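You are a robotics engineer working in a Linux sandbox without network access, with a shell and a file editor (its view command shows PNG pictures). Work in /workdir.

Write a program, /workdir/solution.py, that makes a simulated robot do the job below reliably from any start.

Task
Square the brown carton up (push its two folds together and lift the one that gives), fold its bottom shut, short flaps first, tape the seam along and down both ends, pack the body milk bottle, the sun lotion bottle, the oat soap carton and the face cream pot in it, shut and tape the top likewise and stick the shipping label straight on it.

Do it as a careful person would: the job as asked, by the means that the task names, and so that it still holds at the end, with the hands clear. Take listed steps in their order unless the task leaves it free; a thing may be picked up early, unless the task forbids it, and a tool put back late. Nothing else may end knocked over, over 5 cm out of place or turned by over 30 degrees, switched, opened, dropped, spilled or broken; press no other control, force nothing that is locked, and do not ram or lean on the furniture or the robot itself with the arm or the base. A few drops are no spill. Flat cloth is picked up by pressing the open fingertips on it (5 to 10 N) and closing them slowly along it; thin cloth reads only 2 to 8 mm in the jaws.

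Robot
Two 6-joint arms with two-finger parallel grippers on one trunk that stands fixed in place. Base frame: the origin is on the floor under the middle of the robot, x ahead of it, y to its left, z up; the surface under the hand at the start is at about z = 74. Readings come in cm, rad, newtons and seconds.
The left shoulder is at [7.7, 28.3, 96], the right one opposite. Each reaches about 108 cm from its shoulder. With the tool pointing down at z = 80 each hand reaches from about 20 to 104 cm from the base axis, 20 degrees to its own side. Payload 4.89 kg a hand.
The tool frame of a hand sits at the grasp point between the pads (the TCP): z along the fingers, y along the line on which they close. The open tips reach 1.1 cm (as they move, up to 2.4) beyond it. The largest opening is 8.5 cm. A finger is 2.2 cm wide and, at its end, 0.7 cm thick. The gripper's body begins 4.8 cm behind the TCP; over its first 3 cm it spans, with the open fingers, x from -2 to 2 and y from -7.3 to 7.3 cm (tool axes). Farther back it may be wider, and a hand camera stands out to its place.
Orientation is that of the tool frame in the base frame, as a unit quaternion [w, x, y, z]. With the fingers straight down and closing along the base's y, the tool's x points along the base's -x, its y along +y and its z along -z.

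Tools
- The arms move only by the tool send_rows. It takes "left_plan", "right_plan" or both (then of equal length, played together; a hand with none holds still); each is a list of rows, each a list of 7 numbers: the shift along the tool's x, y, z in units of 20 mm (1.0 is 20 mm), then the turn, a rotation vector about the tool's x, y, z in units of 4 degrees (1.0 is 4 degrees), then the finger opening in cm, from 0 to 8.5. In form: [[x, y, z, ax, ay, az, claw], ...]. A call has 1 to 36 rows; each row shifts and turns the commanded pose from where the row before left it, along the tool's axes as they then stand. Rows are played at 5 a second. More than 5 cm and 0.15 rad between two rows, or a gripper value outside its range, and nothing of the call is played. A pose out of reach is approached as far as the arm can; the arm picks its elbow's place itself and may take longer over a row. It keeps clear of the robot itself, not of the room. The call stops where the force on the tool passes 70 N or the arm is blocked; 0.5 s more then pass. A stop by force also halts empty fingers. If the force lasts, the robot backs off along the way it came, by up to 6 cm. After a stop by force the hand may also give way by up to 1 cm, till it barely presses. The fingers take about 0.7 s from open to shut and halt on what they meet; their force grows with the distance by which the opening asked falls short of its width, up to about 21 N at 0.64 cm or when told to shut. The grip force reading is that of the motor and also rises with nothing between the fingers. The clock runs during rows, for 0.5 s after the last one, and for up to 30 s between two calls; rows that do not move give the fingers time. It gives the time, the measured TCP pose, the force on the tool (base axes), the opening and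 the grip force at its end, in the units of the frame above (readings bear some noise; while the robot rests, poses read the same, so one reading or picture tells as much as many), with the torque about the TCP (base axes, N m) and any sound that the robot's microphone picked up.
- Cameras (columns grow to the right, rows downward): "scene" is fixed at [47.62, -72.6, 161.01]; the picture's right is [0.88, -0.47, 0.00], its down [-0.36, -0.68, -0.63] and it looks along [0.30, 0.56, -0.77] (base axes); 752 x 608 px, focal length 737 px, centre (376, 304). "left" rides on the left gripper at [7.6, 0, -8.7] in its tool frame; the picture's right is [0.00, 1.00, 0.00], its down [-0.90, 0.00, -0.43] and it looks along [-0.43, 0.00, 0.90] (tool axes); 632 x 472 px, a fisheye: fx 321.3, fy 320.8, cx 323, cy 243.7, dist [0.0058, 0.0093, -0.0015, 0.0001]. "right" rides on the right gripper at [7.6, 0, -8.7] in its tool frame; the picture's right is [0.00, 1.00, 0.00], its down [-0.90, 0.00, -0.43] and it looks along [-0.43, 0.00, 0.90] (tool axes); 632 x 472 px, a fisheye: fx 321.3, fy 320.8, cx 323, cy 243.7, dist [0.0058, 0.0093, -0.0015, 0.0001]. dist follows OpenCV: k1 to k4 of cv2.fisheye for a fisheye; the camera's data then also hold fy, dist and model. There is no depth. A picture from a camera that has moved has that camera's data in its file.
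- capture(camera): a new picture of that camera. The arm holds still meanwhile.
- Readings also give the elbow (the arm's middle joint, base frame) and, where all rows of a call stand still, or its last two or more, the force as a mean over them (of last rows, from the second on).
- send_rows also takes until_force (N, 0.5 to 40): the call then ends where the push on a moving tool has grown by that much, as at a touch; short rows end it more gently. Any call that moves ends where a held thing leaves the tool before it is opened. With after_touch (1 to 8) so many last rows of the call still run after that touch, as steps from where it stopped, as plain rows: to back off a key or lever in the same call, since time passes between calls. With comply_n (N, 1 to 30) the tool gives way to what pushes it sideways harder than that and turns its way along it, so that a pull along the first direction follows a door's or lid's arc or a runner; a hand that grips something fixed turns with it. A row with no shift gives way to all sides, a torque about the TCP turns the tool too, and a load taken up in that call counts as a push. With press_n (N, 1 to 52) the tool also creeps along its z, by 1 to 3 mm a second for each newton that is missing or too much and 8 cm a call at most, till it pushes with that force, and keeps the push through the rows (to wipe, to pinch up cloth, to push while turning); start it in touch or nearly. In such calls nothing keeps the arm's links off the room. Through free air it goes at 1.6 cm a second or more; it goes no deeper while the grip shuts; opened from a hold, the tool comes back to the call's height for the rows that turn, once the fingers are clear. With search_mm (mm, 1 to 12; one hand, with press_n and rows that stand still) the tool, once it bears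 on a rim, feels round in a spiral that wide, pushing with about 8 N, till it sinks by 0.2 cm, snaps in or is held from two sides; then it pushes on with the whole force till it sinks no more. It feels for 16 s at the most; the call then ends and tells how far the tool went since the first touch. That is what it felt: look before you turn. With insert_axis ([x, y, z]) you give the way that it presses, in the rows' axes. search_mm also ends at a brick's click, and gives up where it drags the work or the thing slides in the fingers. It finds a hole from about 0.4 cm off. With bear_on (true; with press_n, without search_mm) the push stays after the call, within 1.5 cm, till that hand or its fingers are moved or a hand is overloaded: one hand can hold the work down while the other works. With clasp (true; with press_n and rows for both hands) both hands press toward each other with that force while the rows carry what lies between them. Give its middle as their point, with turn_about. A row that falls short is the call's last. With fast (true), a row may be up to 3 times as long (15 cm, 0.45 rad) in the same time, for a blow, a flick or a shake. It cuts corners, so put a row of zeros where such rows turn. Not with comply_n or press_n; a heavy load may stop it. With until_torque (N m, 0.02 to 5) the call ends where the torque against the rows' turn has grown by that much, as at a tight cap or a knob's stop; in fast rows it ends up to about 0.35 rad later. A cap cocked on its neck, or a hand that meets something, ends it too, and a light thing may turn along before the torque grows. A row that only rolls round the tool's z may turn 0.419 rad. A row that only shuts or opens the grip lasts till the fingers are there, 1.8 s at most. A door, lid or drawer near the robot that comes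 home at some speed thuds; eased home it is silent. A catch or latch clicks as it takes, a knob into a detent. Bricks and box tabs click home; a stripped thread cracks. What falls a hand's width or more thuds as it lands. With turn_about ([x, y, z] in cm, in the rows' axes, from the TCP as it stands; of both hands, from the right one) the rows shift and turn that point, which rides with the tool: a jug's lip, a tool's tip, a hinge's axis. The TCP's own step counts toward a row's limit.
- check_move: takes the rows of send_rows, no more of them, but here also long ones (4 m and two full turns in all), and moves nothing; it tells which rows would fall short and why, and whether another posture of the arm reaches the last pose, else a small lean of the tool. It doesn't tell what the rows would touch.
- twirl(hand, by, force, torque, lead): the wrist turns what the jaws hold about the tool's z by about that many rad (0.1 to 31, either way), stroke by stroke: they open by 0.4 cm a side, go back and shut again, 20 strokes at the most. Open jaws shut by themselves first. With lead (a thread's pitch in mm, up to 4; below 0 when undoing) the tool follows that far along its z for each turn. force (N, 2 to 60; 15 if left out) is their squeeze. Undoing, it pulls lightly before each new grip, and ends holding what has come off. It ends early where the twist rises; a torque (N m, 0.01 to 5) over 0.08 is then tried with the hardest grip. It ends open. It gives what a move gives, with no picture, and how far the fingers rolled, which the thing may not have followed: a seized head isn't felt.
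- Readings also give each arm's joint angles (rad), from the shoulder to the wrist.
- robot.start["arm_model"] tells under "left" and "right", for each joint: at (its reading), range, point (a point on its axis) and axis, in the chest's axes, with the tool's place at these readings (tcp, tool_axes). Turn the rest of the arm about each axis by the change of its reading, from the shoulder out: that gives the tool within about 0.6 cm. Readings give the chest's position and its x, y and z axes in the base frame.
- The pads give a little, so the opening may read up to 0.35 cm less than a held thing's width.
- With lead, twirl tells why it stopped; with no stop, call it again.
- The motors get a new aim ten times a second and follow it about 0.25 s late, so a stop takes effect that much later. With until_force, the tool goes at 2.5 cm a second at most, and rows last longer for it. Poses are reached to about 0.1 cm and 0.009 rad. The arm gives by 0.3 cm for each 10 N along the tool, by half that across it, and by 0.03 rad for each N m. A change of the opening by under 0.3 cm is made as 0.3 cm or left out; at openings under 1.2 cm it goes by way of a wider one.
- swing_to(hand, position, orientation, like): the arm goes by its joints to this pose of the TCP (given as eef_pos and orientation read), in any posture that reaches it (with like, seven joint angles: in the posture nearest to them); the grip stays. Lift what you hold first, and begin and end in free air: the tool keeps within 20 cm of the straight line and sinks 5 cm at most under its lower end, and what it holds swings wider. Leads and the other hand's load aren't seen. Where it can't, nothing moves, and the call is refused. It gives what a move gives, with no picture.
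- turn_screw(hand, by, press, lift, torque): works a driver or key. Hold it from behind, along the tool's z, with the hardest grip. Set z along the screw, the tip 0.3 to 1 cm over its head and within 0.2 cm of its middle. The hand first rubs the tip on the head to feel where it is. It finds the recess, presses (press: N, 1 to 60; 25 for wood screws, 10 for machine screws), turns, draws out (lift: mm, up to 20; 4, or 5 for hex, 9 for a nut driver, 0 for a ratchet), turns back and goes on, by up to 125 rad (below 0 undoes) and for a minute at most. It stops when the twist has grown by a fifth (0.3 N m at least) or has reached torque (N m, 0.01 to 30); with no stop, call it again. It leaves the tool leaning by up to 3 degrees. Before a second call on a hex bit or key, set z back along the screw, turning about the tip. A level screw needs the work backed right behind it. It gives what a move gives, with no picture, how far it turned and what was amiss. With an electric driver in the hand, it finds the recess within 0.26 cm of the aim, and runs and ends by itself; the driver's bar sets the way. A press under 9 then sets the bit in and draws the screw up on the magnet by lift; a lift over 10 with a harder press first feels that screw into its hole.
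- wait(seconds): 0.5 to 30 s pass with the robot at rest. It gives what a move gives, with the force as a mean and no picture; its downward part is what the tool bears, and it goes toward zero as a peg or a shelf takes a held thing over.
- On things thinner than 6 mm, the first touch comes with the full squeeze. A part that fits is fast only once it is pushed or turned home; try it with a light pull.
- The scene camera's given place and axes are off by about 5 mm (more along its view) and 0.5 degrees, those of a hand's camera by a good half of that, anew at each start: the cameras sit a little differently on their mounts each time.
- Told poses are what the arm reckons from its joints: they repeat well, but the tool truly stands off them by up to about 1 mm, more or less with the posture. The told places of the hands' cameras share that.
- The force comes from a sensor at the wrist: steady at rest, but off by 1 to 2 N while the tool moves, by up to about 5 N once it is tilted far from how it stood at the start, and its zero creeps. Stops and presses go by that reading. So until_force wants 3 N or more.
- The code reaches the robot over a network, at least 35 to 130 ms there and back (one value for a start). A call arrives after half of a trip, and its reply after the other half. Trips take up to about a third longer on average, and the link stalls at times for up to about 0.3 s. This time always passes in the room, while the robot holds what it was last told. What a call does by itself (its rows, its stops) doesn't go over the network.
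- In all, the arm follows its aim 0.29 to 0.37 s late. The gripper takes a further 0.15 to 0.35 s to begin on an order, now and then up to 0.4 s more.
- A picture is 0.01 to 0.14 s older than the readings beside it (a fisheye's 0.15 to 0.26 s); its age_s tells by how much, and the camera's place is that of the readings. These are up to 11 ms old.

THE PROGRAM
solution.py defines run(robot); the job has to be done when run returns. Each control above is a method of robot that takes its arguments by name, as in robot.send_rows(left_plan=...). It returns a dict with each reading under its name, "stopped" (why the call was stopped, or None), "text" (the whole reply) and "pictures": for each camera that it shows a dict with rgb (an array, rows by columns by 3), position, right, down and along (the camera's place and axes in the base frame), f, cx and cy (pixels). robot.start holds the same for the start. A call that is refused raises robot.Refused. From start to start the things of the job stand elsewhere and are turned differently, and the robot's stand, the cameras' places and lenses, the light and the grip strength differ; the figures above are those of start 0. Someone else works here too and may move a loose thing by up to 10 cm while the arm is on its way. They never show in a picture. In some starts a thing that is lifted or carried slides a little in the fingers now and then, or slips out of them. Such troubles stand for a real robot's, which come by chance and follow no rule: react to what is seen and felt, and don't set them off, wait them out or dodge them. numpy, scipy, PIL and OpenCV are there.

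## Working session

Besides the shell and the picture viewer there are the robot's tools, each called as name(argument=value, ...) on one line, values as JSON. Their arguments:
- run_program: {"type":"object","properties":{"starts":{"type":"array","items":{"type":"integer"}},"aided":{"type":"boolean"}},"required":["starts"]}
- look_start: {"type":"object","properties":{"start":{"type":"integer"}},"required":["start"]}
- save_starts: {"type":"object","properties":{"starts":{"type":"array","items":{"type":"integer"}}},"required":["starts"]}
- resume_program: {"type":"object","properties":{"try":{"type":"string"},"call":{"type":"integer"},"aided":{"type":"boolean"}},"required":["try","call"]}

Start 0 reads:
clock: 0.0
left_eef_pos: [57.75, 34.98, 108.38]
left_orientation: [0.0, 0.0, 1.0, 0.0]
left_contact_force: [0.0, 0.0, 0.0]
left_ft_torque: [0.0, 0.0, 0.0]
left_finger_gap: 8.51
left_grip_force: 0.1
left_joint angles: [-0.124, 0.04, 0.0, 1.681, 1.721, 1.571, -0.124]
left_elbow: [7.8, 41.51, 138.52]
right_eef_pos: [55.02, -10.54, 106.03]
right_orientation: [-0.001, 0.0, 1.0, 0.0]
right_contact_force: [0.0, 0.0, 0.0]
right_ft_torque: [0.0, 0.0, 0.0]
right_finger_gap: 8.51
right_grip_force: 0.0
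right_joint angles: [0.339, 0.195, 0.0, 1.566, 1.759, 1.571, 0.337]
right_elbow: [13.6, -38.61, 137.69]
chest position: [0.01, 0.0, 96.0]
chest axes: [[1.0, 0.0, 0.0], [0.0, 1.0, 0.0], [0.0, 0.0, 1.0]]
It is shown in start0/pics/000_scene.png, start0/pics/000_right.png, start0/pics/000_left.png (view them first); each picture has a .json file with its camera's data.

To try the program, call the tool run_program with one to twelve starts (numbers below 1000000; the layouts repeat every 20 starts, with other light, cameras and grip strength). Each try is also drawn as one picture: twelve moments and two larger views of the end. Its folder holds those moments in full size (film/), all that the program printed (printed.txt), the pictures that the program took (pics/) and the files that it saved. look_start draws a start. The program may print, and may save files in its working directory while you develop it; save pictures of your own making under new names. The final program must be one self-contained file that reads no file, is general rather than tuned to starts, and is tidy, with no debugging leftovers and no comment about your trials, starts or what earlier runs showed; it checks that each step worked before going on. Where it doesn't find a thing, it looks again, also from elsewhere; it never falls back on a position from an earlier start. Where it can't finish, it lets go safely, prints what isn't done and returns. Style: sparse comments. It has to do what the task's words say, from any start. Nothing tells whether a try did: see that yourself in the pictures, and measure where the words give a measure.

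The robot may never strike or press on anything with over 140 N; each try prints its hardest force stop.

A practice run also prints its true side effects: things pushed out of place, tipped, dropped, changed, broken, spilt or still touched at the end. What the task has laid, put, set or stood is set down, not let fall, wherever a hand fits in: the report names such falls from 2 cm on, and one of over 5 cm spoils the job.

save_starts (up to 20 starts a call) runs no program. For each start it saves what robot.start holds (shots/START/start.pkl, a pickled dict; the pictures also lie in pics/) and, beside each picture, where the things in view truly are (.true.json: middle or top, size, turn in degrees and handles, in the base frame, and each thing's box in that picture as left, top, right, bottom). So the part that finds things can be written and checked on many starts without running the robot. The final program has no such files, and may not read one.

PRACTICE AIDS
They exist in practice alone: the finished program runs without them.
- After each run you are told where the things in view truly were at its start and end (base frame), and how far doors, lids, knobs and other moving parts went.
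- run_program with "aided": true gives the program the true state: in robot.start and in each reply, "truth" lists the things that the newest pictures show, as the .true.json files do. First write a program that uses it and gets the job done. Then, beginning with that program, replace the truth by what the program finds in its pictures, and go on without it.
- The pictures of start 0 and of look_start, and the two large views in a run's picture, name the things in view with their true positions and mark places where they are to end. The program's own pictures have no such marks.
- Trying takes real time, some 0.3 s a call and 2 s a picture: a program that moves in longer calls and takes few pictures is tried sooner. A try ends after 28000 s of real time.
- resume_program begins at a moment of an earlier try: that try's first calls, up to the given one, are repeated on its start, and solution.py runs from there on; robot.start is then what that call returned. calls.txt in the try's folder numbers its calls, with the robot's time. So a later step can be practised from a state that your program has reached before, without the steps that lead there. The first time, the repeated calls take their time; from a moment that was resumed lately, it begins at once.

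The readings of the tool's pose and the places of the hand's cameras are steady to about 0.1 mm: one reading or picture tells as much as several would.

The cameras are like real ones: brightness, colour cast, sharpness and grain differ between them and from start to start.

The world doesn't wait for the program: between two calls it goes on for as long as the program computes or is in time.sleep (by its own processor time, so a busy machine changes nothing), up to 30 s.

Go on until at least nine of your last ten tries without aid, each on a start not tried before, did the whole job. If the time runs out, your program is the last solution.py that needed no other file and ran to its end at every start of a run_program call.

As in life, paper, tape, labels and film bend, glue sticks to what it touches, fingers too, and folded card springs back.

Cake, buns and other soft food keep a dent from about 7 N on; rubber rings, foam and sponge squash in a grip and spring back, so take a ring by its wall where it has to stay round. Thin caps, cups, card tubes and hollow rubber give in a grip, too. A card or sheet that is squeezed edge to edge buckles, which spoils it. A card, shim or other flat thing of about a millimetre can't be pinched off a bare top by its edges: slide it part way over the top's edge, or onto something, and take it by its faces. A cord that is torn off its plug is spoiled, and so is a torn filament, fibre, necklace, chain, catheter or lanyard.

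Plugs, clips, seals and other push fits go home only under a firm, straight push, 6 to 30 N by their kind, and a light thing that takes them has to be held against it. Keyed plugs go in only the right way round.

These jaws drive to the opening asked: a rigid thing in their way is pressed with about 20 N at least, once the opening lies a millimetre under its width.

```bash
cd /workdir; ls -laR . | head -50; cat start0/pics/*.json; nproc; free -g; python3 -V; pip list 2>/dev/null
```

```text
.:
total 16
drwxr-xr-x  4 agent agent 4096 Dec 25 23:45 .
drwxr-xr-x 22 root  root  4096 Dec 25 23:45 ..
drwxr-xr-x  2 agent agent 4096 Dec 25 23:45 pics
drwxr-xr-x  3 agent agent 4096 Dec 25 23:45 start0

./pics:
total 8
drwxr-xr-x 2 agent agent 4096 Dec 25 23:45 .
drwxr-xr-x 4 agent agent 4096 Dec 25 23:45 ..

./start0:
total 12
drwxr-xr-x 3 agent agent 4096 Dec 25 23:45 .
drwxr-xr-x 4 agent agent 4096 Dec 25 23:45 ..
drwxr-xr-x 2 agent agent 4096 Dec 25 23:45 pics

./start0/pics:
total 1432
drwxr-xr-x 2 agent agent   4096 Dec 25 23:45 .
drwxr-xr-x 3 agent agent   4096 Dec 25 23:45 ..
-rw-r--r-- 1 agent agent    270 Jan  1  1970 000_left.json
-rw-r--r-- 1 agent agent 415113 Jan  1  1970 000_left.png
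-rw-r--r-- 1 agent agent    269 Jan  1  1970 000_right.json
-rw-r--r-- 1 agent agent 393138 Jan  1  1970 000_right.png
-rw-r--r-- 1 agent agent    195 Jan  1  1970 000_scene.json
-rw-r--r-- 1 agent agent 632265 Jan  1  1970 000_scene.png
{"position": [50.15, 34.97, 116.97], "right": [-0.0012, 1.0, -0.0003], "down": [0.9028, 0.0012, 0.4302], "along": [0.4302, 0.0003, -0.9028], "f": 321.3, "cx": 323.0, "cy": 243.7, "fy": 320.8, "dist": [0.0058, 0.0093, -0.0015, 0.0001], "model": "fisheye", "age_s": 0.217}{"position": [47.47, -10.67, 114.72], "right": [-0.0019, 1.0, -0.0001], "down": [0.9038, 0.0018, 0.428], "along": [0.428, 0.0008, -0.9038], "f": 321.3, "cx": 323.0, "cy": 243.7, "fy": 320.8, "dist": [0.0058, 0.0093, -0.0015, 0.0001], "model": "fisheye", "age_s": 0.216}{"position": [47.62, -72.6, 161.01], "right": [0.8837, -0.468, 0.0], "down": [-0.3619, -0.6834, -0.6341], "along": [0.2968, 0.5603, -0.7733], "f": 737.4, "cx": 376.0, "cy": 304.0, "age_s": 0.078}2
               total        used        free      shared  buff/cache   available
Mem:               3           0           3           0           0           3
Swap:              0           0           0
Python 3.13.15
```

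View /workdir/start0/pics/000_scene.png

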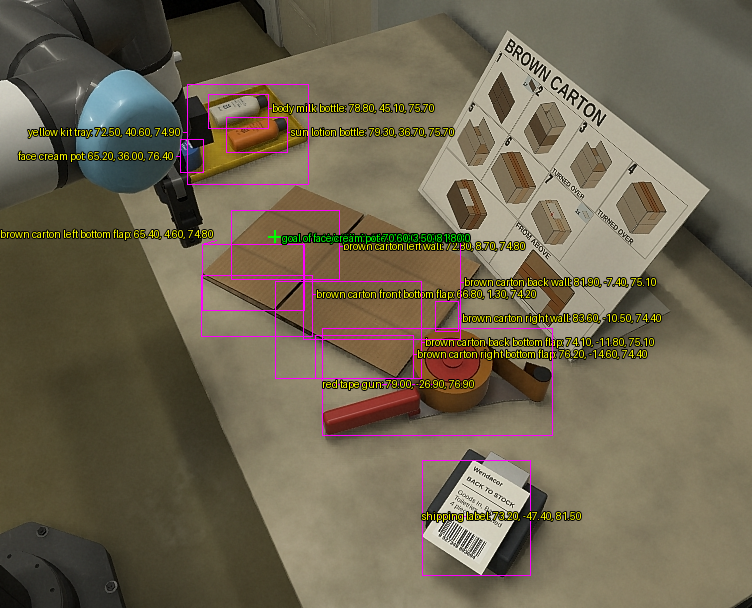

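View /workdir/start0/pics/000_right.png

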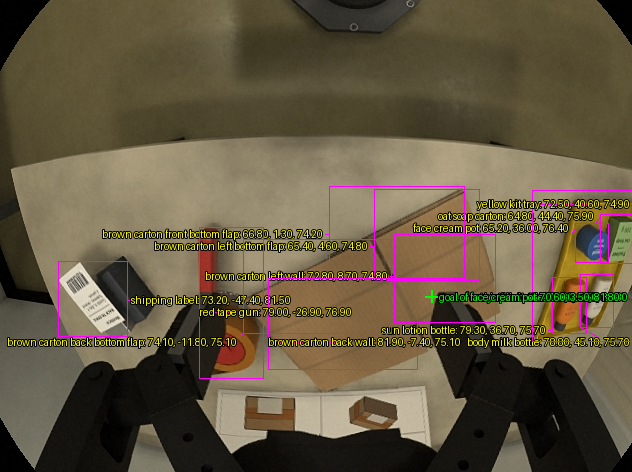

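View /workdir/start0/pics/000_left.png

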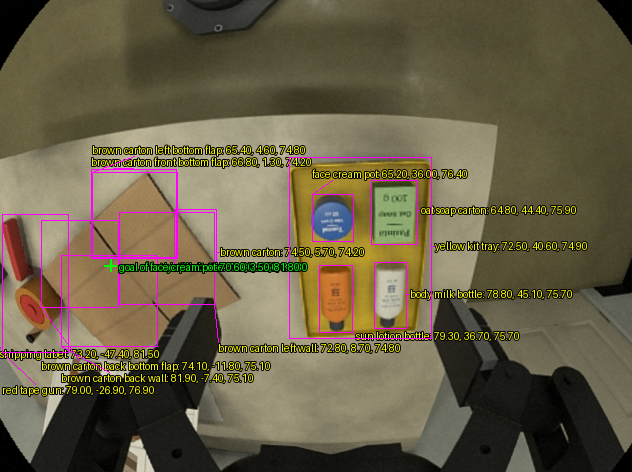

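save_starts(starts=[0,1,2,3,4,5,6,7,8,9,10,11,12,13,14,15,16,17,18,19])

```text
shots/0: start.pkl, pics/000_scene.true.json, pics/000_right.true.json, pics/000_left.true.json
shots/1: start.pkl, pics/000_scene.true.json, pics/000_right.true.json, pics/000_left.true.json
shots/2: start.pkl, pics/000_scene.true.json, pics/000_right.true.json, pics/000_left.true.json
shots/3: start.pkl, pics/000_scene.true.json, pics/000_right.true.json, pics/000_left.true.json
shots/4: start.pkl, pics/000_scene.true.json, pics/000_right.true.json, pics/000_left.true.json
shots/5: start.pkl, pics/000_scene.true.json, pics/000_right.true.json, pics/000_left.true.json
shots/6: start.pkl, pics/000_scene.true.json, pics/000_right.true.json, pics/000_left.true.json
shots/7: start.pkl, pics/000_scene.true.json, pics/000_right.true.json, pics/000_left.true.json
shots/8: start.pkl, pics/000_scene.true.json, pics/000_right.true.json, pics/000_left.true.json
shots/9: start.pkl, pics/000_scene.true.json, pics/000_right.true.json, pics/000_left.true.json
shots/10: start.pkl, pics/000_scene.true.json, pics/000_right.true.json, pics/000_left.true.json
shots/11: start.pkl, pics/000_scene.true.json, pics/000_right.true.json, pics/000_left.true.json
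shots/12: start.pkl, pics/000_scene.true.json, pics/000_right.true.json, pics/000_left.true.json
shots/13: start.pkl, pics/000_scene.true.json, pics/000_right.true.json, pics/000_left.true.json
shots/14: start.pkl, pics/000_scene.true.json, pics/000_right.true.json, pics/000_left.true.json
shots/15: start.pkl, pics/000_scene.true.json, pics/000_right.true.json, pics/000_left.true.json
shots/16: start.pkl, pics/000_scene.true.json, pics/000_right.true.json, pics/000_left.true.json
shots/17: start.pkl, pics/000_scene.true.json, pics/000_right.true.json, pics/000_left.true.json
shots/18: start.pkl, pics/000_scene.true.json, pics/000_right.true.json, pics/000_left.true.json
shots/19: start.pkl, pics/000_scene.true.json, pics/000_right.true.json, pics/000_left.true.json
```

```bash
cd /workdir; ls -R shots/0; cat shots/0/pics/000_scene.true.json; python3 -c "
import pickle
s=pickle.load(open('shots/0/start.pkl','rb'))
for k,v in s.items():
    if k=='pictures':
        for c,p in v.items(): print(c,{a:(b if a!='rgb' else b.shape) for a,b in p.items()})
    else: print(k,':',v)
"
```

```text
shots/0:
pics
start.pkl

shots/0/pics:
000_left.json
000_left.png
000_left.true.json
000_right.json
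000_right.png
000_right.true.json
000_scene.json
000_scene.png
000_scene.true.json
{"time_s": 0.0, "things": [{"name": "brown carton", "centre": [74.5, 5.7, 74.2], "size": [22.0, 10.1, 0.4], "yaw": -61.0, "tilt": 0, "foot_top_z": [74.0, 74.3]}, {"name": "body milk bottle", "centre": [78.8, 45.1, 75.7], "size": [4.6, 2.6, 11.1], "yaw": -87.0, "tilt": 90, "foot_top_z": [74.4, 77.0], "box": [208, 94, 268, 128]}, {"name": "brown carton inside", "top": [70.6, 3.5, 81.8], "size": [20.8, 13.8], "yaw": -61.0}, {"name": "sun lotion bottle", "centre": [79.3, 36.7, 75.7], "size": [4.6, 2.6, 11.1], "yaw": -87.0, "tilt": 90, "foot_top_z": [74.4, 77.0], "box": [226, 117, 287, 152]}, {"name": "oat soap carton", "centre": [64.8, 44.4, 75.9], "size": [5.5, 8.0, 3.0], "yaw": -87.0, "tilt": 0, "foot_top_z": [74.4, 77.4]}, {"name": "face cream pot", "centre": [65.2, 36.0, 76.4], "size": [5.4, 5.4, 4.0], "yaw": -87.0, "tilt": 0, "foot_top_z": [74.4, 78.4], "box": [180, 139, 203, 172]}, {"name": "shipping label", "centre": [73.2, -47.4, 81.5], "size": [7.6, 11.4, 0.0], "yaw": -62.0, "tilt": 0, "foot_top_z": [81.4, 81.6], "box": [422, 460, 530, 575]}, {"name": "brown carton front bottom flap", "centre": [66.8, 1.3, 74.2], "handles": [[62.4, 2.9, 74.2]], "moves": "turns", "axis": [-0.49, 0.87, 0.0], "pivot": [70.1, 3.2, 74.2], "now": 0.0, "shut_open": [90.0, 0.0], "box": [201, 275, 312, 336]}, {"name": "brown carton left bottom flap", "centre": [65.4, 4.6, 74.8], "handles": [[64.0, 1.0, 74.9]], "moves": "turns", "axis": [0.49, -0.87, 0.03], "pivot": [68.7, 6.4, 74.8], "now": 0.0, "shut_open": [90.0, 0.0], "box": [202, 244, 304, 310]}, {"name": "brown carton back bottom flap", "centre": [74.1, -11.8, 75.1], "handles": [[73.3, -16.3, 75.1]], "moves": "turns", "axis": [0.49, -0.87, 0.0], "pivot":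 [77.4, -9.9, 75.1], "now": 0.0, "shut_open": [90.0, 0.0], "box": [275, 281, 421, 378]}, {"name": "yellow kit tray", "centre": [72.5, 40.6, 74.9], "size": [19.0, 29.0, 1.8], "yaw": -87.0, "tilt": 0, "foot_top_z": [74.0, 75.8], "box": [187, 84, 308, 184]}, {"name": "brown carton right bottom flap", "centre": [76.2, -14.6, 74.4], "handles": [[72.4, -14.0, 74.4]], "moves": "turns", "axis": [-0.49, 0.87, -0.03], "pivot": [79.5, -12.8, 74.4], "now": -0.0, "shut_open": [90.0, 0.0], "box": [315, 335, 413, 378]}, {"name": "brown carton left wall", "centre": [72.8, 8.7, 74.8], "moves": "turns", "axis": [-0.87, -0.49, 0.0], "pivot": [76.5, 2.2, 74.9], "now": 2.0, "shut_open": [90.0, 0.0], "box": [231, 210, 339, 279]}, {"name": "brown carton back wall", "centre": [81.9, -7.4, 75.1], "moves": "turns", "axis": [-0.87, -0.49, 0.0], "pivot": [87.2, -17.0, 74.9], "now": 178.0, "shut_open": [90.0, 0.0], "box": [303, 240, 460, 339]}, {"name": "brown carton right wall", "centre": [83.6, -10.5, 74.4], "moves": "turns", "axis": [-0.87, -0.49, 0.0], "pivot": [79.9, -3.9, 74.3], "now": 2.0, "shut_open": [90.0, 0.0], "box": [435, 301, 458, 331]}, {"name": "red tape gun", "centre": [79.0, -26.9, 76.9], "size": [30.7, 12.5, 5.8], "yaw": -9.0, "tilt": 0, "foot_top_z": [74.0, 79.8], "handles": [[69.5, -27.0, 76.9]], "box": [322, 328, 552, 435]}]}stopped : None
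text : clock: 0.0
left_eef_pos: [57.75, 34.98, 108.38]
left_orientation: [0.0, 0.0, 1.0, 0.0]
left_contact_force: [0.0, 0.0, 0.0]
left_ft_torque: [0.0, 0.0, 0.0]
left_finger_gap: 8.51
left_grip_force: 0.1
left_joint angles: [-0.124, 0.04, 0.0, 1.681, 1.721, 1.571, -0.124]
left_elbow: [7.8, 41.51, 138.52]
right_eef_pos: [55.02, -10.54, 106.03]
right_orientation: [-0.001, 0.0, 1.0, 0.0]
right_contact_force: [0.0, 0.0, 0.0]
right_ft_torque: [0.0, 0.0, 0.0]
right_finger_gap: 8.51
right_grip_force: 0.0
right_joint angles: [0.339, 0.195, 0.0, 1.566, 1.759, 1.571, 0.337]
right_elbow: [13.6, -38.61, 137.69]
chest position: [0.01, 0.0, 96.0]
chest axes: [[1.0, 0.0, 0.0], [0.0, 1.0, 0.0], [0.0, 0.0, 1.0]]
clock : 0.0
left_eef_pos : [57.75, 34.98, 108.38]
left_orientation : [0.0, 0.0, 1.0, 0.0]
left_contact_force : [0.0, 0.0, 0.0]
left_ft_torque : [0.0, 0.0, 0.0]
left_finger_gap : 8.51
left_grip_force : 0.1
left_joint angles : [-0.124, 0.04, 0.0, 1.681, 1.721, 1.571, -0.124]
left_elbow : [7.8, 41.51, 138.52]
right_eef_pos : [55.02, -10.54, 106.03]
right_orientation : [-0.001, 0.0, 1.0, 0.0]
right_contact_force : [0.0, 0.0, 0.0]
right_ft_torque : [0.0, 0.0, 0.0]
right_finger_gap : 8.51
right_grip_force : 0.0
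right_joint angles : [0.339, 0.195, 0.0, 1.566, 1.759, 1.571, 0.337]
right_elbow : [13.6, -38.61, 137.69]
chest position : [0.01, 0.0, 96.0]
chest axes : [[1.0, 0.0, 0.0], [0.0, 1.0, 0.0], [0.0, 0.0, 1.0]]
scene {'position': array([ 47.62, -72.6 , 161.01]), 'right': array([ 0.8837, -0.468 ,  0.    ]), 'down': array([-0.3619, -0.6834, -0.6341]), 'along': array([ 0.2968,  0.5603, -0.7733]), 'f': 737.4, 'cx': 376.0, 'cy': 304.0, 'age_s': 0.078, 'rgb': (608, 752, 3)}
right {'position': array([ 47.47, -10.67, 114.72]), 'right': array([-1.9e-03,  1.0e+00, -1.0e-04]), 'down': array([0.9038, 0.0018, 0.428 ]), 'along': array([ 4.280e-01,  8.000e-04, -9.038e-01]), 'f': 321.3, 'cx': 323.0, 'cy': 243.7, 'fy': 320.8, 'dist': array([ 0.0058,  0.0093, -0.0015,  0.0001]), 'model': 'fisheye', 'age_s': 0.216, 'rgb': (472, 632, 3)}
left {'position': array([ 50.15,  34.97, 116.97]), 'right': array([-1.2e-03,  1.0e+00, -3.0e-04]), 'down': array([0.9028, 0.0012, 0.4302]), 'along': array([ 4.302e-01,  3.000e-04, -9.028e-01]), 'f': 321.3, 'cx': 323.0, 'cy': 243.7, 'fy': 320.8, 'dist': array([ 0.0058,  0.0093, -0.0015,  0.0001]), 'model': 'fisheye', 'age_s': 0.217, 'rgb': (472, 632, 3)}
arm_model : {'left': {'at': [-0.12409, 0.04084, 0.0, 1.6804, 1.72124, 1.57045, -0.12409], 'range': [[-2.96706, 2.96706], [-1.65806, 1.95477], [0.0, 0.0], [0.03491, 2.86234], [-1.15192, 4.76475], [-2.96706, 2.96706], [-3.05433, 3.05433]], 'point': [[6.0, 42.0, 0.0], [7.71, 28.31, 0.0], [7.71, 28.31, 0.0], [7.81, 41.52, 42.46], [46.27, 46.32, 36.59], [47.84, 33.72, 36.59], [57.76, 34.95, 26.59]], 'axis': [[0.0, 0.0, -1.0], [-0.1238, 0.9923, 0.0], [0.0, 0.0, 0.0], [-0.1238, 0.9923, 0.0], [0.1238, -0.9923, 0.0], [0.9923, 0.1238, -0.0001], [0.0, 0.0004, 1.0]], 'slides': [False, False, False, False, False, False, False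], 'tcp': [57.76, 34.95, 12.38], 'tool_axes': [[-1.0, 0.0, 0.0], [0.0, 1.0, -0.0004], [0.0, -0.0004, -1.0]]}, 'right': {'at': [0.3379, 0.19548, 0.0, 1.56573, 1.75912, 1.5701, 0.33702], 'range': [[-2.96706, 2.96706], [-1.65806, 1.95477], [0.0, 0.0], [0.03491, 2.86234], [-1.15192, 4.76475], [-2.96706, 2.96706], [-3.05433, 3.05433]], 'point': [[6.0, -42.0, 0.0], [1.43, -28.98, 0.0], [1.43, -28.98, 0.0], [13.55, -38.6, 41.69], [49.87, -25.84, 34.27], [45.66, -13.86, 34.27], [55.07, -10.55, 24.25]], 'axis': [[0.0, 0.0, 1.0], [-0.3315, 0.9435, 0.0], [0.0, 0.0, 0.0], [-0.3315, 0.9435, 0.0], [0.3315, -0.9435, 0.0], [-0.9435, -0.3315, 0.0021], [-0.0022, -0.0001, -1.0]], 'slides': [False, False, False, False, False, False, False], 'tcp': [55.04, -10.55, 10.05], 'tool_axes': [[-1.0, -0.0008, 0.0022], [-0.0008, 1.0, -0.0001], [-0.0022, -0.0001, -1.0]]}}
```

View /workdir/shots/0/pics/000_scene.png

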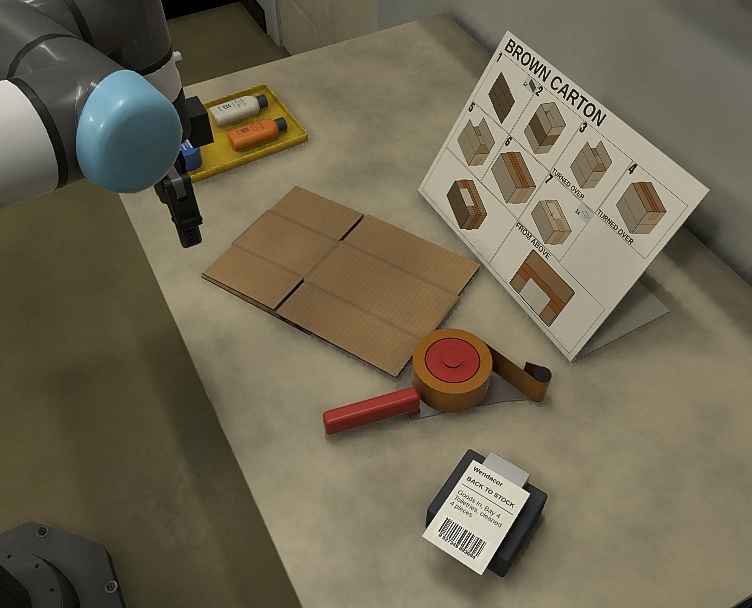

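```bash
cd /workdir; mkdir -p dev view; cat > dev/mont.py <<'E'
import sys
from PIL import Image, ImageDraw
def mont(files,out,cols=3,w=640,labels=None):
    ims=[Image.open(f).convert('RGB') if isinstance(f,str) else f for f in files]
    h=int(w*ims[0].height/ims[0].width)
    rows=(len(ims)+cols-1)//cols
    M=Image.new('RGB',(cols*w,rows*h))
    for i,im in enumerate(ims):
        im=im.resize((w,h),Image.LANCZOS)
        ImageDraw.Draw(im).text((4,4),labels[i] if labels else str(files[i])[-28:],fill=(255,255,0))
        M.paste(im,((i%cols)*w,(i//cols)*h))
    M.save(out)
if __name__=='__main__':
    mont(sys.argv[4:],sys.argv[1],int(sys.argv[2]),int(sys.argv[3]))
E
python3 dev/mont.py view/a.png 4 480 $(for i in 0 1 2 3 4 5 6 7 8 9 10 11; do echo shots/$i/pics/000_scene.png; done)
python3 dev/mont.py view/b.png 4 480 $(for i in 12 13 14 15 16 17 18 19; do echo shots/$i/pics/000_scene.png; done)
python3 - <<'E'
import json,pickle
for i in range(20):
    T={}
    for c in ['scene','left','right']:
        for t in json.load(open(f'shots/{i}/pics/000_{c}.true.json'))['things']: T[t['name']]=t
    s=pickle.load(open(f'shots/{i}/start.pkl','rb'))
    print(i, s['left_eef_pos'],s['right_eef_pos'],s['chest position'],s['pictures']['scene']['position'])
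    for n,t in T.items():
        if 'flap' in n or 'wall' in n: continue
        print('    ',n,t.get('centre',t.get('top')),t.get('size'),t.get('yaw'),t.get('handles',''))
E
```

```text
0 [57.75, 34.98, 108.38] [55.02, -10.54, 106.03] [0.01, 0.0, 96.0] [ 47.62 -72.6  161.01]
     brown carton [74.5, 5.7, 74.2] [22.0, 10.1, 0.4] -61.0 
     body milk bottle [78.8, 45.1, 75.7] [4.6, 2.6, 11.1] -87.0 
     brown carton inside [70.6, 3.5, 81.8] [20.8, 13.8] -61.0 
     sun lotion bottle [79.3, 36.7, 75.7] [4.6, 2.6, 11.1] -87.0 
     oat soap carton [64.8, 44.4, 75.9] [5.5, 8.0, 3.0] -87.0 
     face cream pot [65.2, 36.0, 76.4] [5.4, 5.4, 4.0] -87.0 
     shipping label [73.2, -47.4, 81.5] [7.6, 11.4, 0.0] -62.0 
     yellow kit tray [72.5, 40.6, 74.9] [19.0, 29.0, 1.8] -87.0 
     red tape gun [79.0, -26.9, 76.9] [30.7, 12.5, 5.8] -9.0 [[69.5, -27.0, 76.9]]
1 [59.04, 36.44, 101.83] [64.84, -15.78, 104.59] [-0.01, 0.01, 95.99] [ 69.76  85.79 138.83]
     brown carton [62.9, 5.1, 74.2] [22.0, 10.1, 0.4] -64.0 
     body milk bottle [71.4, 31.4, 75.7] [4.6, 2.6, 11.1] 138.0 
     brown carton inside [58.9, 3.1, 81.8] [20.8, 13.8] -64.0 
     sun lotion bottle [65.2, 37.0, 75.7] [4.6, 2.6, 11.1] 138.0 
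     oat soap carton [80.8, 41.8, 75.9] [5.5, 8.0, 3.0] 138.0 
     face cream pot [74.6, 47.4, 76.4] [5.4, 5.4, 4.0] 138.0 
     shipping label [60.9, -48.5, 81.5] [7.6, 11.4, 0.0] -78.0 
     yellow kit tray [72.7, 39.0, 74.9] [19.0, 29.0, 1.8] 138.0 
     red tape gun [66.0, -30.6, 76.9] [30.7, 12.5, 5.8] 10.0 [[57.1, -34.0, 76.9]]
2 [45.13, 40.16, 104.78] [55.82, -5.39, 102.22] [0.0, -0.0, 96.0] [ 20.08 -70.17 144.64]
     brown carton [57.5, 10.9, 74.2] [22.0, 10.1, 0.4] -75.0 
     body milk bottle [67.9, 41.9, 75.7] [4.6, 2.6, 11.1] -153.0 
     brown carton inside [53.2, 9.7, 81.8] [20.8, 13.8] -75.0 
     sun lotion bottle [60.4, 38.2, 75.7] [4.6, 2.6, 11.1] -153.0 
     oat soap carton [61.6, 54.5, 75.9] [5.5, 8.0, 3.0] -153.0 
     face cream pot [54.1, 50.7, 76.4] [5.4, 5.4, 4.0] -153.0 
     shipping label [55.0, -43.9, 81.5] [7.6, 11.4, 0.0] -92.0 
     red tape gun [56.3, -25.0, 76.9] [30.7, 12.5, 5.8] 13.0 [[47.5, -28.7, 76.9]]
3 [48.67, 52.45, 99.28] [56.06, -1.28, 105.02] [-0.01, 0.0, 95.99] [ 73.05 123.1  162.07]
     brown carton [64.4, 21.7, 74.2] [22.0, 10.1, 0.4] -34.0 
     body milk bottle [69.8, 50.4, 75.7] [4.6, 2.6, 11.1] 83.0 
     brown carton inside [62.0, 18.0, 81.8] [20.8, 13.8] -34.0 
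     sun lotion bottle [70.7, 58.8, 75.7] [4.6, 2.6, 11.1] 83.0 
     oat soap carton [83.7, 48.8, 75.9] [5.5, 8.0, 3.0] 83.0 
     face cream pot [84.7, 57.2, 76.4] [5.4, 5.4, 4.0] 83.0 
     shipping label [60.2, -33.0, 81.5] [7.6, 11.4, 0.0] -95.0 
     red tape gun [65.8, -13.5, 76.9] [30.7, 12.5, 5.8] 23.0 [[57.9, -18.8, 76.9]]
     yellow kit tray [76.8, 53.9, 74.9] [19.0, 29.0, 1.8] 83.0 
4 [49.58, 33.93, 103.89] [55.81, -4.95, 108.23] [0.0, 0.0, 96.0] [  2.45 102.19 161.41]
     brown carton [62.6, 7.0, 74.2] [22.0, 10.1, 0.4] -94.0 
     body milk bottle [72.1, 38.3, 75.7] [4.6, 2.6, 11.1] -167.0 
     brown carton inside [58.1, 7.4, 81.8] [20.8, 13.8] -94.0 
     sun lotion bottle [63.9, 36.4, 75.7] [4.6, 2.6, 11.1] -167.0 
     oat soap carton [69.0, 52.0, 75.9] [5.5, 8.0, 3.0] -167.0 
     face cream pot [60.8, 50.1, 76.4] [5.4, 5.4, 4.0] -167.0 
     shipping label [60.1, -43.4, 81.5] [7.6, 11.4, 0.0] -86.0 
     yellow kit tray [66.5, 43.8, 74.9] [19.0, 29.0, 1.8] -167.0 
5 [45.94, 45.48, 101.13] [55.34, -8.93, 101.15] [-0.0, 0.01, 96.02] [ 31.84 -65.6  149.76]
     body milk bottle [62.4, 37.9, 75.7] [4.6, 2.6, 11.1] 120.0 
     brown carton inside [60.0, 14.7, 81.8] [20.8, 13.8] -110.0 
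     sun lotion bottle [58.2, 45.1, 75.7] [4.6, 2.6, 11.1] 120.0 
     oat soap carton [74.6, 44.9, 75.9] [5.5, 8.0, 3.0] 120.0 
     face cream pot [70.4, 52.1, 76.4] [5.4, 5.4, 4.0] 120.0 
     shipping label [63.2, -39.1, 81.5] [7.6, 11.4, 0.0] -115.0 
     red tape gun [69.0, -21.5, 76.9] [30.7, 12.5, 5.8] 3.0 [[59.8, -23.8, 76.9]]
     yellow kit tray [66.0, 44.8, 74.9] [19.0, 29.0, 1.8] 120.0 
6 [66.22, 45.96, 103.8] [59.74, -20.8, 99.88] [-0.0, -0.01, 96.0] [ 58.8  143.75 177.6 ]
     brown carton [65.6, 1.6, 74.2] [22.0, 10.1, 0.4] -116.0 
     body milk bottle [67.1, 38.4, 75.7] [4.6, 2.6, 11.1] -2.0 
     brown carton inside [61.6, 3.6, 81.8] [20.8, 13.8] -116.0 
     sun lotion bottle [75.5, 38.1, 75.7] [4.6, 2.6, 11.1] -2.0 
     oat soap carton [66.7, 24.3, 75.9] [5.5, 8.0, 3.0] -2.0 
     face cream pot [75.1, 24.1, 76.4] [5.4, 5.4, 4.0] -2.0 
     shipping label [62.3, -50.9, 81.5] [7.6, 11.4, 0.0] -83.0 
     red tape gun [67.5, -32.5, 76.9] [30.7, 12.5, 5.8] 14.0 [[58.8, -36.4, 76.9]]
     yellow kit tray [71.1, 31.7, 74.9] [19.0, 29.0, 1.8] -2.0 
7 [54.81, 28.07, 104.29] [61.26, -22.89, 99.58] [-0.03, 0.01, 95.99] [ 10.38  27.28 162.67]
     brown carton [56.7, 2.3, 74.2] [22.0, 10.1, 0.4] -72.0 
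     body milk bottle [64.1, 24.9, 75.7] [4.6, 2.6, 11.1] 84.0 
     brown carton inside [52.4, 0.9, 81.8] [20.8, 13.8] -72.0 
     sun lotion bottle [65.0, 33.2, 75.7] [4.6, 2.6, 11.1] 84.0 
     oat soap carton [78.1, 23.4, 75.9] [5.5, 8.0, 3.0] 84.0 
     face cream pot [79.0, 31.8, 76.4] [5.4, 5.4, 4.0] 84.0 
     shipping label [67.5, -53.2, 81.5] [7.6, 11.4, 0.0] -70.0 
     red tape gun [62.7, -34.8, 76.9] [30.7, 12.5, 5.8] -3.0 [[53.3, -36.1, 76.9]]
     yellow kit tray [71.1, 28.4, 74.9] [19.0, 29.0, 1.8] 84.0 
     label feeder [69.8, -52.3, 77.7] [11.0, 11.0, 7.5] -70.0 
8 [55.09, 35.91, 100.87] [55.11, -10.35, 103.16] [0.02, -0.0, 96.03] [ 37.68 -74.44 149.56]
     brown carton [54.8, 6.2, 74.2] [22.0, 10.1, 0.4] -90.0 
     body milk bottle [70.2, 44.4, 75.7] [4.6, 2.6, 11.1] -35.0 
     brown carton inside [50.3, 6.2, 81.8] [20.8, 13.8] -90.0 
     sun lotion bottle [77.1, 39.6, 75.7] [4.6, 2.6, 11.1] -35.0 
     oat soap carton [62.2, 32.8, 75.9] [5.5, 8.0, 3.0] -35.0 
     face cream pot [69.1, 28.0, 76.4] [5.4, 5.4, 4.0] -35.0 
     shipping label [56.3, -44.0, 81.5] [7.6, 11.4, 0.0] -90.0 
     yellow kit tray [69.9, 36.6, 74.9] [19.0, 29.0, 1.8] -35.0 
     red tape gun [56.8, -29.5, 76.9] [30.7, 12.5, 5.8] 0.0 [[47.4, -31.2, 76.9]]
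9 [54.5, 32.59, 105.34] [64.17, -17.75, 105.41] [0.01, -0.01, 95.99] [ -2.73  89.86 226.78]
     brown carton [57.1, 3.0, 74.2] [22.0, 10.1, 0.4] -88.0 
     body milk bottle [53.7, 43.9, 75.7] [4.6, 2.6, 11.1] 20.0 
     brown carton inside [52.7, 2.9, 81.8] [20.8, 13.8] -88.0 
     sun lotion bottle [61.7, 46.7, 75.7] [4.6, 2.6, 11.1] 20.0 
     oat soap carton [58.4, 30.6, 75.9] [5.5, 8.0, 3.0] 20.0 
     face cream pot [66.3, 33.5, 76.4] [5.4, 5.4, 4.0] 20.0 
     shipping label [57.6, -44.8, 81.5] [7.6, 11.4, 0.0] -101.0 
     red tape gun [63.9, -29.9, 76.9] [30.7, 12.5, 5.8] -1.0 [[54.6, -31.5, 76.9]]
     yellow kit tray [59.9, 39.1, 74.9] [19.0, 29.0, 1.8] 20.0 
     label feeder [60.1, -45.2, 77.7] [11.0, 11.0, 7.5] -101.0 
10 [46.76, 36.7, 107.96] [55.16, -9.81, 102.44] [-0.02, -0.01, 96.0] [ 66.25 -72.21 161.53]
     brown carton [74.5, 9.0, 74.2] [22.0, 10.1, 0.4] -75.0 
     body milk bottle [87.5, 38.8, 75.7] [4.6, 2.6, 11.1] -98.0 
     brown carton inside [70.2, 7.8, 81.8] [20.8, 13.8] -75.0 
     sun lotion bottle [86.3, 30.5, 75.7] [4.6, 2.6, 11.1] -98.0 
     oat soap carton [73.6, 40.9, 75.9] [5.5, 8.0, 3.0] -98.0 
     face cream pot [72.4, 32.6, 76.4] [5.4, 5.4, 4.0] -98.0 
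     shipping label [77.4, -46.7, 81.5] [7.6, 11.4, 0.0] -119.0 
     red tape gun [77.5, -30.4, 76.9] [30.7, 12.5, 5.8] 0.0 [[68.1, -32.1, 76.9]]
11 [56.71, 38.21, 98.4] [57.2, -16.78, 103.77] [0.0, -0.01, 96.0] [ 25.08 -70.07 145.39]
     brown carton [64.4, 2.9, 74.2] [22.0, 10.1, 0.4] -17.0 
     body milk bottle [72.9, 33.1, 75.7] [4.6, 2.6, 11.1] 118.0 
     brown carton inside [63.1, -1.4, 81.8] [20.8, 13.8] -17.0 
     sun lotion bottle [68.9, 40.6, 75.7] [4.6, 2.6, 11.1] 118.0 
     oat soap carton [85.3, 39.7, 75.9] [5.5, 8.0, 3.0] 118.0 
     face cream pot [81.3, 47.2, 76.4] [5.4, 5.4, 4.0] 118.0 
     shipping label [64.6, -43.8, 81.5] [7.6, 11.4, 0.0] -111.0 
     yellow kit tray [76.7, 39.9, 74.9] [19.0, 29.0, 1.8] 118.0 
     red tape gun [75.4, -24.7, 76.9] [30.7, 12.5, 5.8] 21.0 [[67.3, -29.7, 76.9]]
12 [59.85, 43.63, 103.38] [53.51, -16.63, 103.0] [-0.02, 0.0, 96.01] [ 50.59 -69.17 160.88]
     brown carton [68.0, 2.2, 74.2] [22.0, 10.1, 0.4] -66.0 
     body milk bottle [74.5, 43.0, 75.7] [4.6, 2.6, 11.1] 27.0 
     brown carton inside [63.9, 0.4, 81.8] [20.8, 13.8] -66.0 
     sun lotion bottle [82.0, 46.8, 75.7] [4.6, 2.6, 11.1] 27.0 
     oat soap carton [80.9, 30.5, 75.9] [5.5, 8.0, 3.0] 27.0 
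     face cream pot [88.4, 34.3, 76.4] [5.4, 5.4, 4.0] 27.0 
     shipping label [69.8, -46.6, 81.5] [7.6, 11.4, 0.0] -110.0 
     yellow kit tray [81.3, 39.0, 74.9] [19.0, 29.0, 1.8] 27.0 
     red tape gun [79.6, -28.5, 76.9] [30.7, 12.5, 5.8] -2.0 [[70.2, -29.9, 76.9]]
13 [63.2, 46.63, 104.87] [54.15, -14.44, 100.45] [-0.01, 0.01, 96.0] [ 16.42  50.04 159.98]
     brown carton [70.2, 7.3, 74.2] [22.0, 10.1, 0.4] -111.0 
     body milk bottle [71.8, 36.1, 75.7] [4.6, 2.6, 11.1] -152.0 
     brown carton inside [66.0, 8.9, 81.8] [20.8, 13.8] -111.0 
     sun lotion bottle [64.4, 32.2, 75.7] [4.6, 2.6, 11.1] -152.0 
     oat soap carton [65.2, 48.5, 75.9] [5.5, 8.0, 3.0] -152.0 
     face cream pot [57.8, 44.6, 76.4] [5.4, 5.4, 4.0] -152.0 
     shipping label [66.9, -48.3, 81.5] [7.6, 11.4, 0.0] -92.0 
     yellow kit tray [65.0, 39.9, 74.9] [19.0, 29.0, 1.8] -152.0 
     red tape gun [64.7, -30.6, 76.9] [30.7, 12.5, 5.8] -6.0 [[55.2, -31.4, 76.9]]
14 [71.15, 37.9, 101.93] [62.6, -14.53, 98.22] [-0.01, -0.01, 96.0] [ 22.17  43.44 160.7 ]
     brown carton [62.6, 3.7, 74.2] [22.0, 10.1, 0.4] -127.0 
     body milk bottle [64.3, 30.5, 75.7] [4.6, 2.6, 11.1] 81.0 
     brown carton inside [59.0, 6.4, 81.8] [20.8, 13.8] -127.0 
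     sun lotion bottle [65.6, 38.8, 75.7] [4.6, 2.6, 11.1] 81.0 
     oat soap carton [78.2, 28.3, 75.9] [5.5, 8.0, 3.0] 81.0 
     face cream pot [79.5, 36.6, 76.4] [5.4, 5.4, 4.0] 81.0 
     shipping label [63.9, -44.1, 81.5] [7.6, 11.4, 0.0] -127.0 
     red tape gun [65.1, -27.3, 76.9] [30.7, 12.5, 5.8] -9.0 [[55.5, -27.4, 76.9]]
     yellow kit tray [71.4, 33.6, 74.9] [19.0, 29.0, 1.8] 81.0 
15 [57.33, 50.0, 100.44] [64.4, -6.08, 98.15] [-0.02, -0.0, 96.02] [ 20.51  70.95 198.18]
     brown carton [68.7, 20.7, 74.2] [22.0, 10.1, 0.4] -86.0 
     body milk bottle [74.7, 42.4, 75.7] [4.6, 2.6, 11.1] -179.0 
     brown carton inside [64.3, 20.4, 81.8] [20.8, 13.8] -86.0 
     sun lotion bottle [66.3, 42.2, 75.7] [4.6, 2.6, 11.1] -179.0 
     oat soap carton [74.5, 56.4, 75.9] [5.5, 8.0, 3.0] -179.0 
     face cream pot [66.1, 56.3, 76.4] [5.4, 5.4, 4.0] -179.0 
     shipping label [61.3, -32.3, 81.5] [7.6, 11.4, 0.0] -108.0 
     red tape gun [74.5, -11.4, 76.9] [30.7, 12.5, 5.8] -7.0 [[65.1, -12.1, 76.9]]
     yellow kit tray [70.4, 48.8, 74.9] [19.0, 29.0, 1.8] -179.0 
     label feeder [63.6, -33.1, 77.7] [11.0, 11.0, 7.5] -108.0 
16 [52.19, 43.91, 103.05] [60.18, -11.62, 104.93] [0.0, 0.0, 96.0] [ 26.74 -75.21 150.63]
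     brown carton [58.9, 8.6, 74.2] [22.0, 10.1, 0.4] -12.0 
     body milk bottle [50.2, 44.4, 75.7] [4.6, 2.6, 11.1] -1.0 
     brown carton inside [57.9, 4.2, 81.8] [20.8, 13.8] -12.0 
     sun lotion bottle [58.6, 44.3, 75.7] [4.6, 2.6, 11.1] -1.0 
     oat soap carton [49.9, 30.4, 75.9] [5.5, 8.0, 3.0] -1.0 
     face cream pot [58.3, 30.2, 76.4] [5.4, 5.4, 4.0] -1.0 
     shipping label [56.8, -47.2, 81.5] [7.6, 11.4, 0.0] -120.0 
     yellow kit tray [54.3, 37.8, 74.9] [19.0, 29.0, 1.8] -1.0 
     red tape gun [67.2, -24.4, 76.9] [30.7, 12.5, 5.8] -22.0 [[57.8, -22.4, 76.9]]
17 [62.03, 50.58, 106.79] [61.42, -6.07, 97.9] [0.0, -0.02, 96.0] [ 56.47  88.64 144.11]
     brown carton [66.0, 16.7, 74.2] [22.0, 10.1, 0.4] 9.0 
     body milk bottle [86.6, 52.1, 75.7] [4.6, 2.6, 11.1] -89.0 
     brown carton inside [66.7, 12.3, 81.8] [20.8, 13.8] 9.0 
     sun lotion bottle [86.7, 43.7, 75.7] [4.6, 2.6, 11.1] -89.0 
     oat soap carton [72.6, 52.0, 75.9] [5.5, 8.0, 3.0] -89.0 
     face cream pot [72.7, 43.6, 76.4] [5.4, 5.4, 4.0] -89.0 
     shipping label [65.8, -34.5, 81.5] [7.6, 11.4, 0.0] -102.0 
     red tape gun [72.0, -15.5, 76.9] [30.7, 12.5, 5.8] -5.0 [[62.5, -16.4, 76.9]]
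     label feeder [68.2, -35.0, 77.7] [11.0, 11.0, 7.5] -102.0 
     yellow kit tray [80.1, 47.9, 74.9] [19.0, 29.0, 1.8] -89.0 
18 [64.97, 43.46, 99.86] [55.52, -7.72, 108.29] [0.0, -0.0, 96.01] [ 19.14  42.58 164.84]
     brown carton [54.8, 6.2, 74.2] [22.0, 10.1, 0.4] -90.0 
     body milk bottle [53.1, 27.8, 75.7] [4.6, 2.6, 11.1] 111.0 
     brown carton inside [50.3, 6.2, 81.8] [20.8, 13.8] -90.0 
     sun lotion bottle [50.1, 35.7, 75.7] [4.6, 2.6, 11.1] 111.0 
     oat soap carton [66.2, 32.9, 75.9] [5.5, 8.0, 3.0] 111.0 
     face cream pot [63.2, 40.7, 76.4] [5.4, 5.4, 4.0] 111.0 
     shipping label [56.3, -44.0, 81.5] [7.6, 11.4, 0.0] -90.0 
     yellow kit tray [57.7, 34.1, 74.9] [19.0, 29.0, 1.8] 111.0 
     red tape gun [56.8, -29.5, 76.9] [30.7, 12.5, 5.8] 0.0 [[47.4, -31.2, 76.9]]
19 [53.76, 40.77, 98.21] [55.25, -9.58, 104.37] [-0.0, -0.01, 96.0] [ 21.27 -68.68 150.13]
     brown carton [54.8, 6.2, 74.2] [22.0, 10.1, 0.4] -90.0 
     body milk bottle [60.8, 31.9, 75.7] [4.6, 2.6, 11.1] 95.0 
     brown carton inside [50.3, 6.2, 81.8] [20.8, 13.8] -90.0 
     sun lotion bottle [60.1, 40.3, 75.7] [4.6, 2.6, 11.1] 95.0 
     oat soap carton [74.8, 33.2, 75.9] [5.5, 8.0, 3.0] 95.0 
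     face cream pot [74.1, 41.6, 76.4] [5.4, 5.4, 4.0] 95.0 
     shipping label [56.3, -44.0, 81.5] [7.6, 11.4, 0.0] -90.0 
     yellow kit tray [67.0, 36.7, 74.9] [19.0, 29.0, 1.8] 95.0 
     red tape gun [56.8, -29.5, 76.9] [30.7, 12.5, 5.8] 0.0 [[47.4, -31.2, 76.9]]
```

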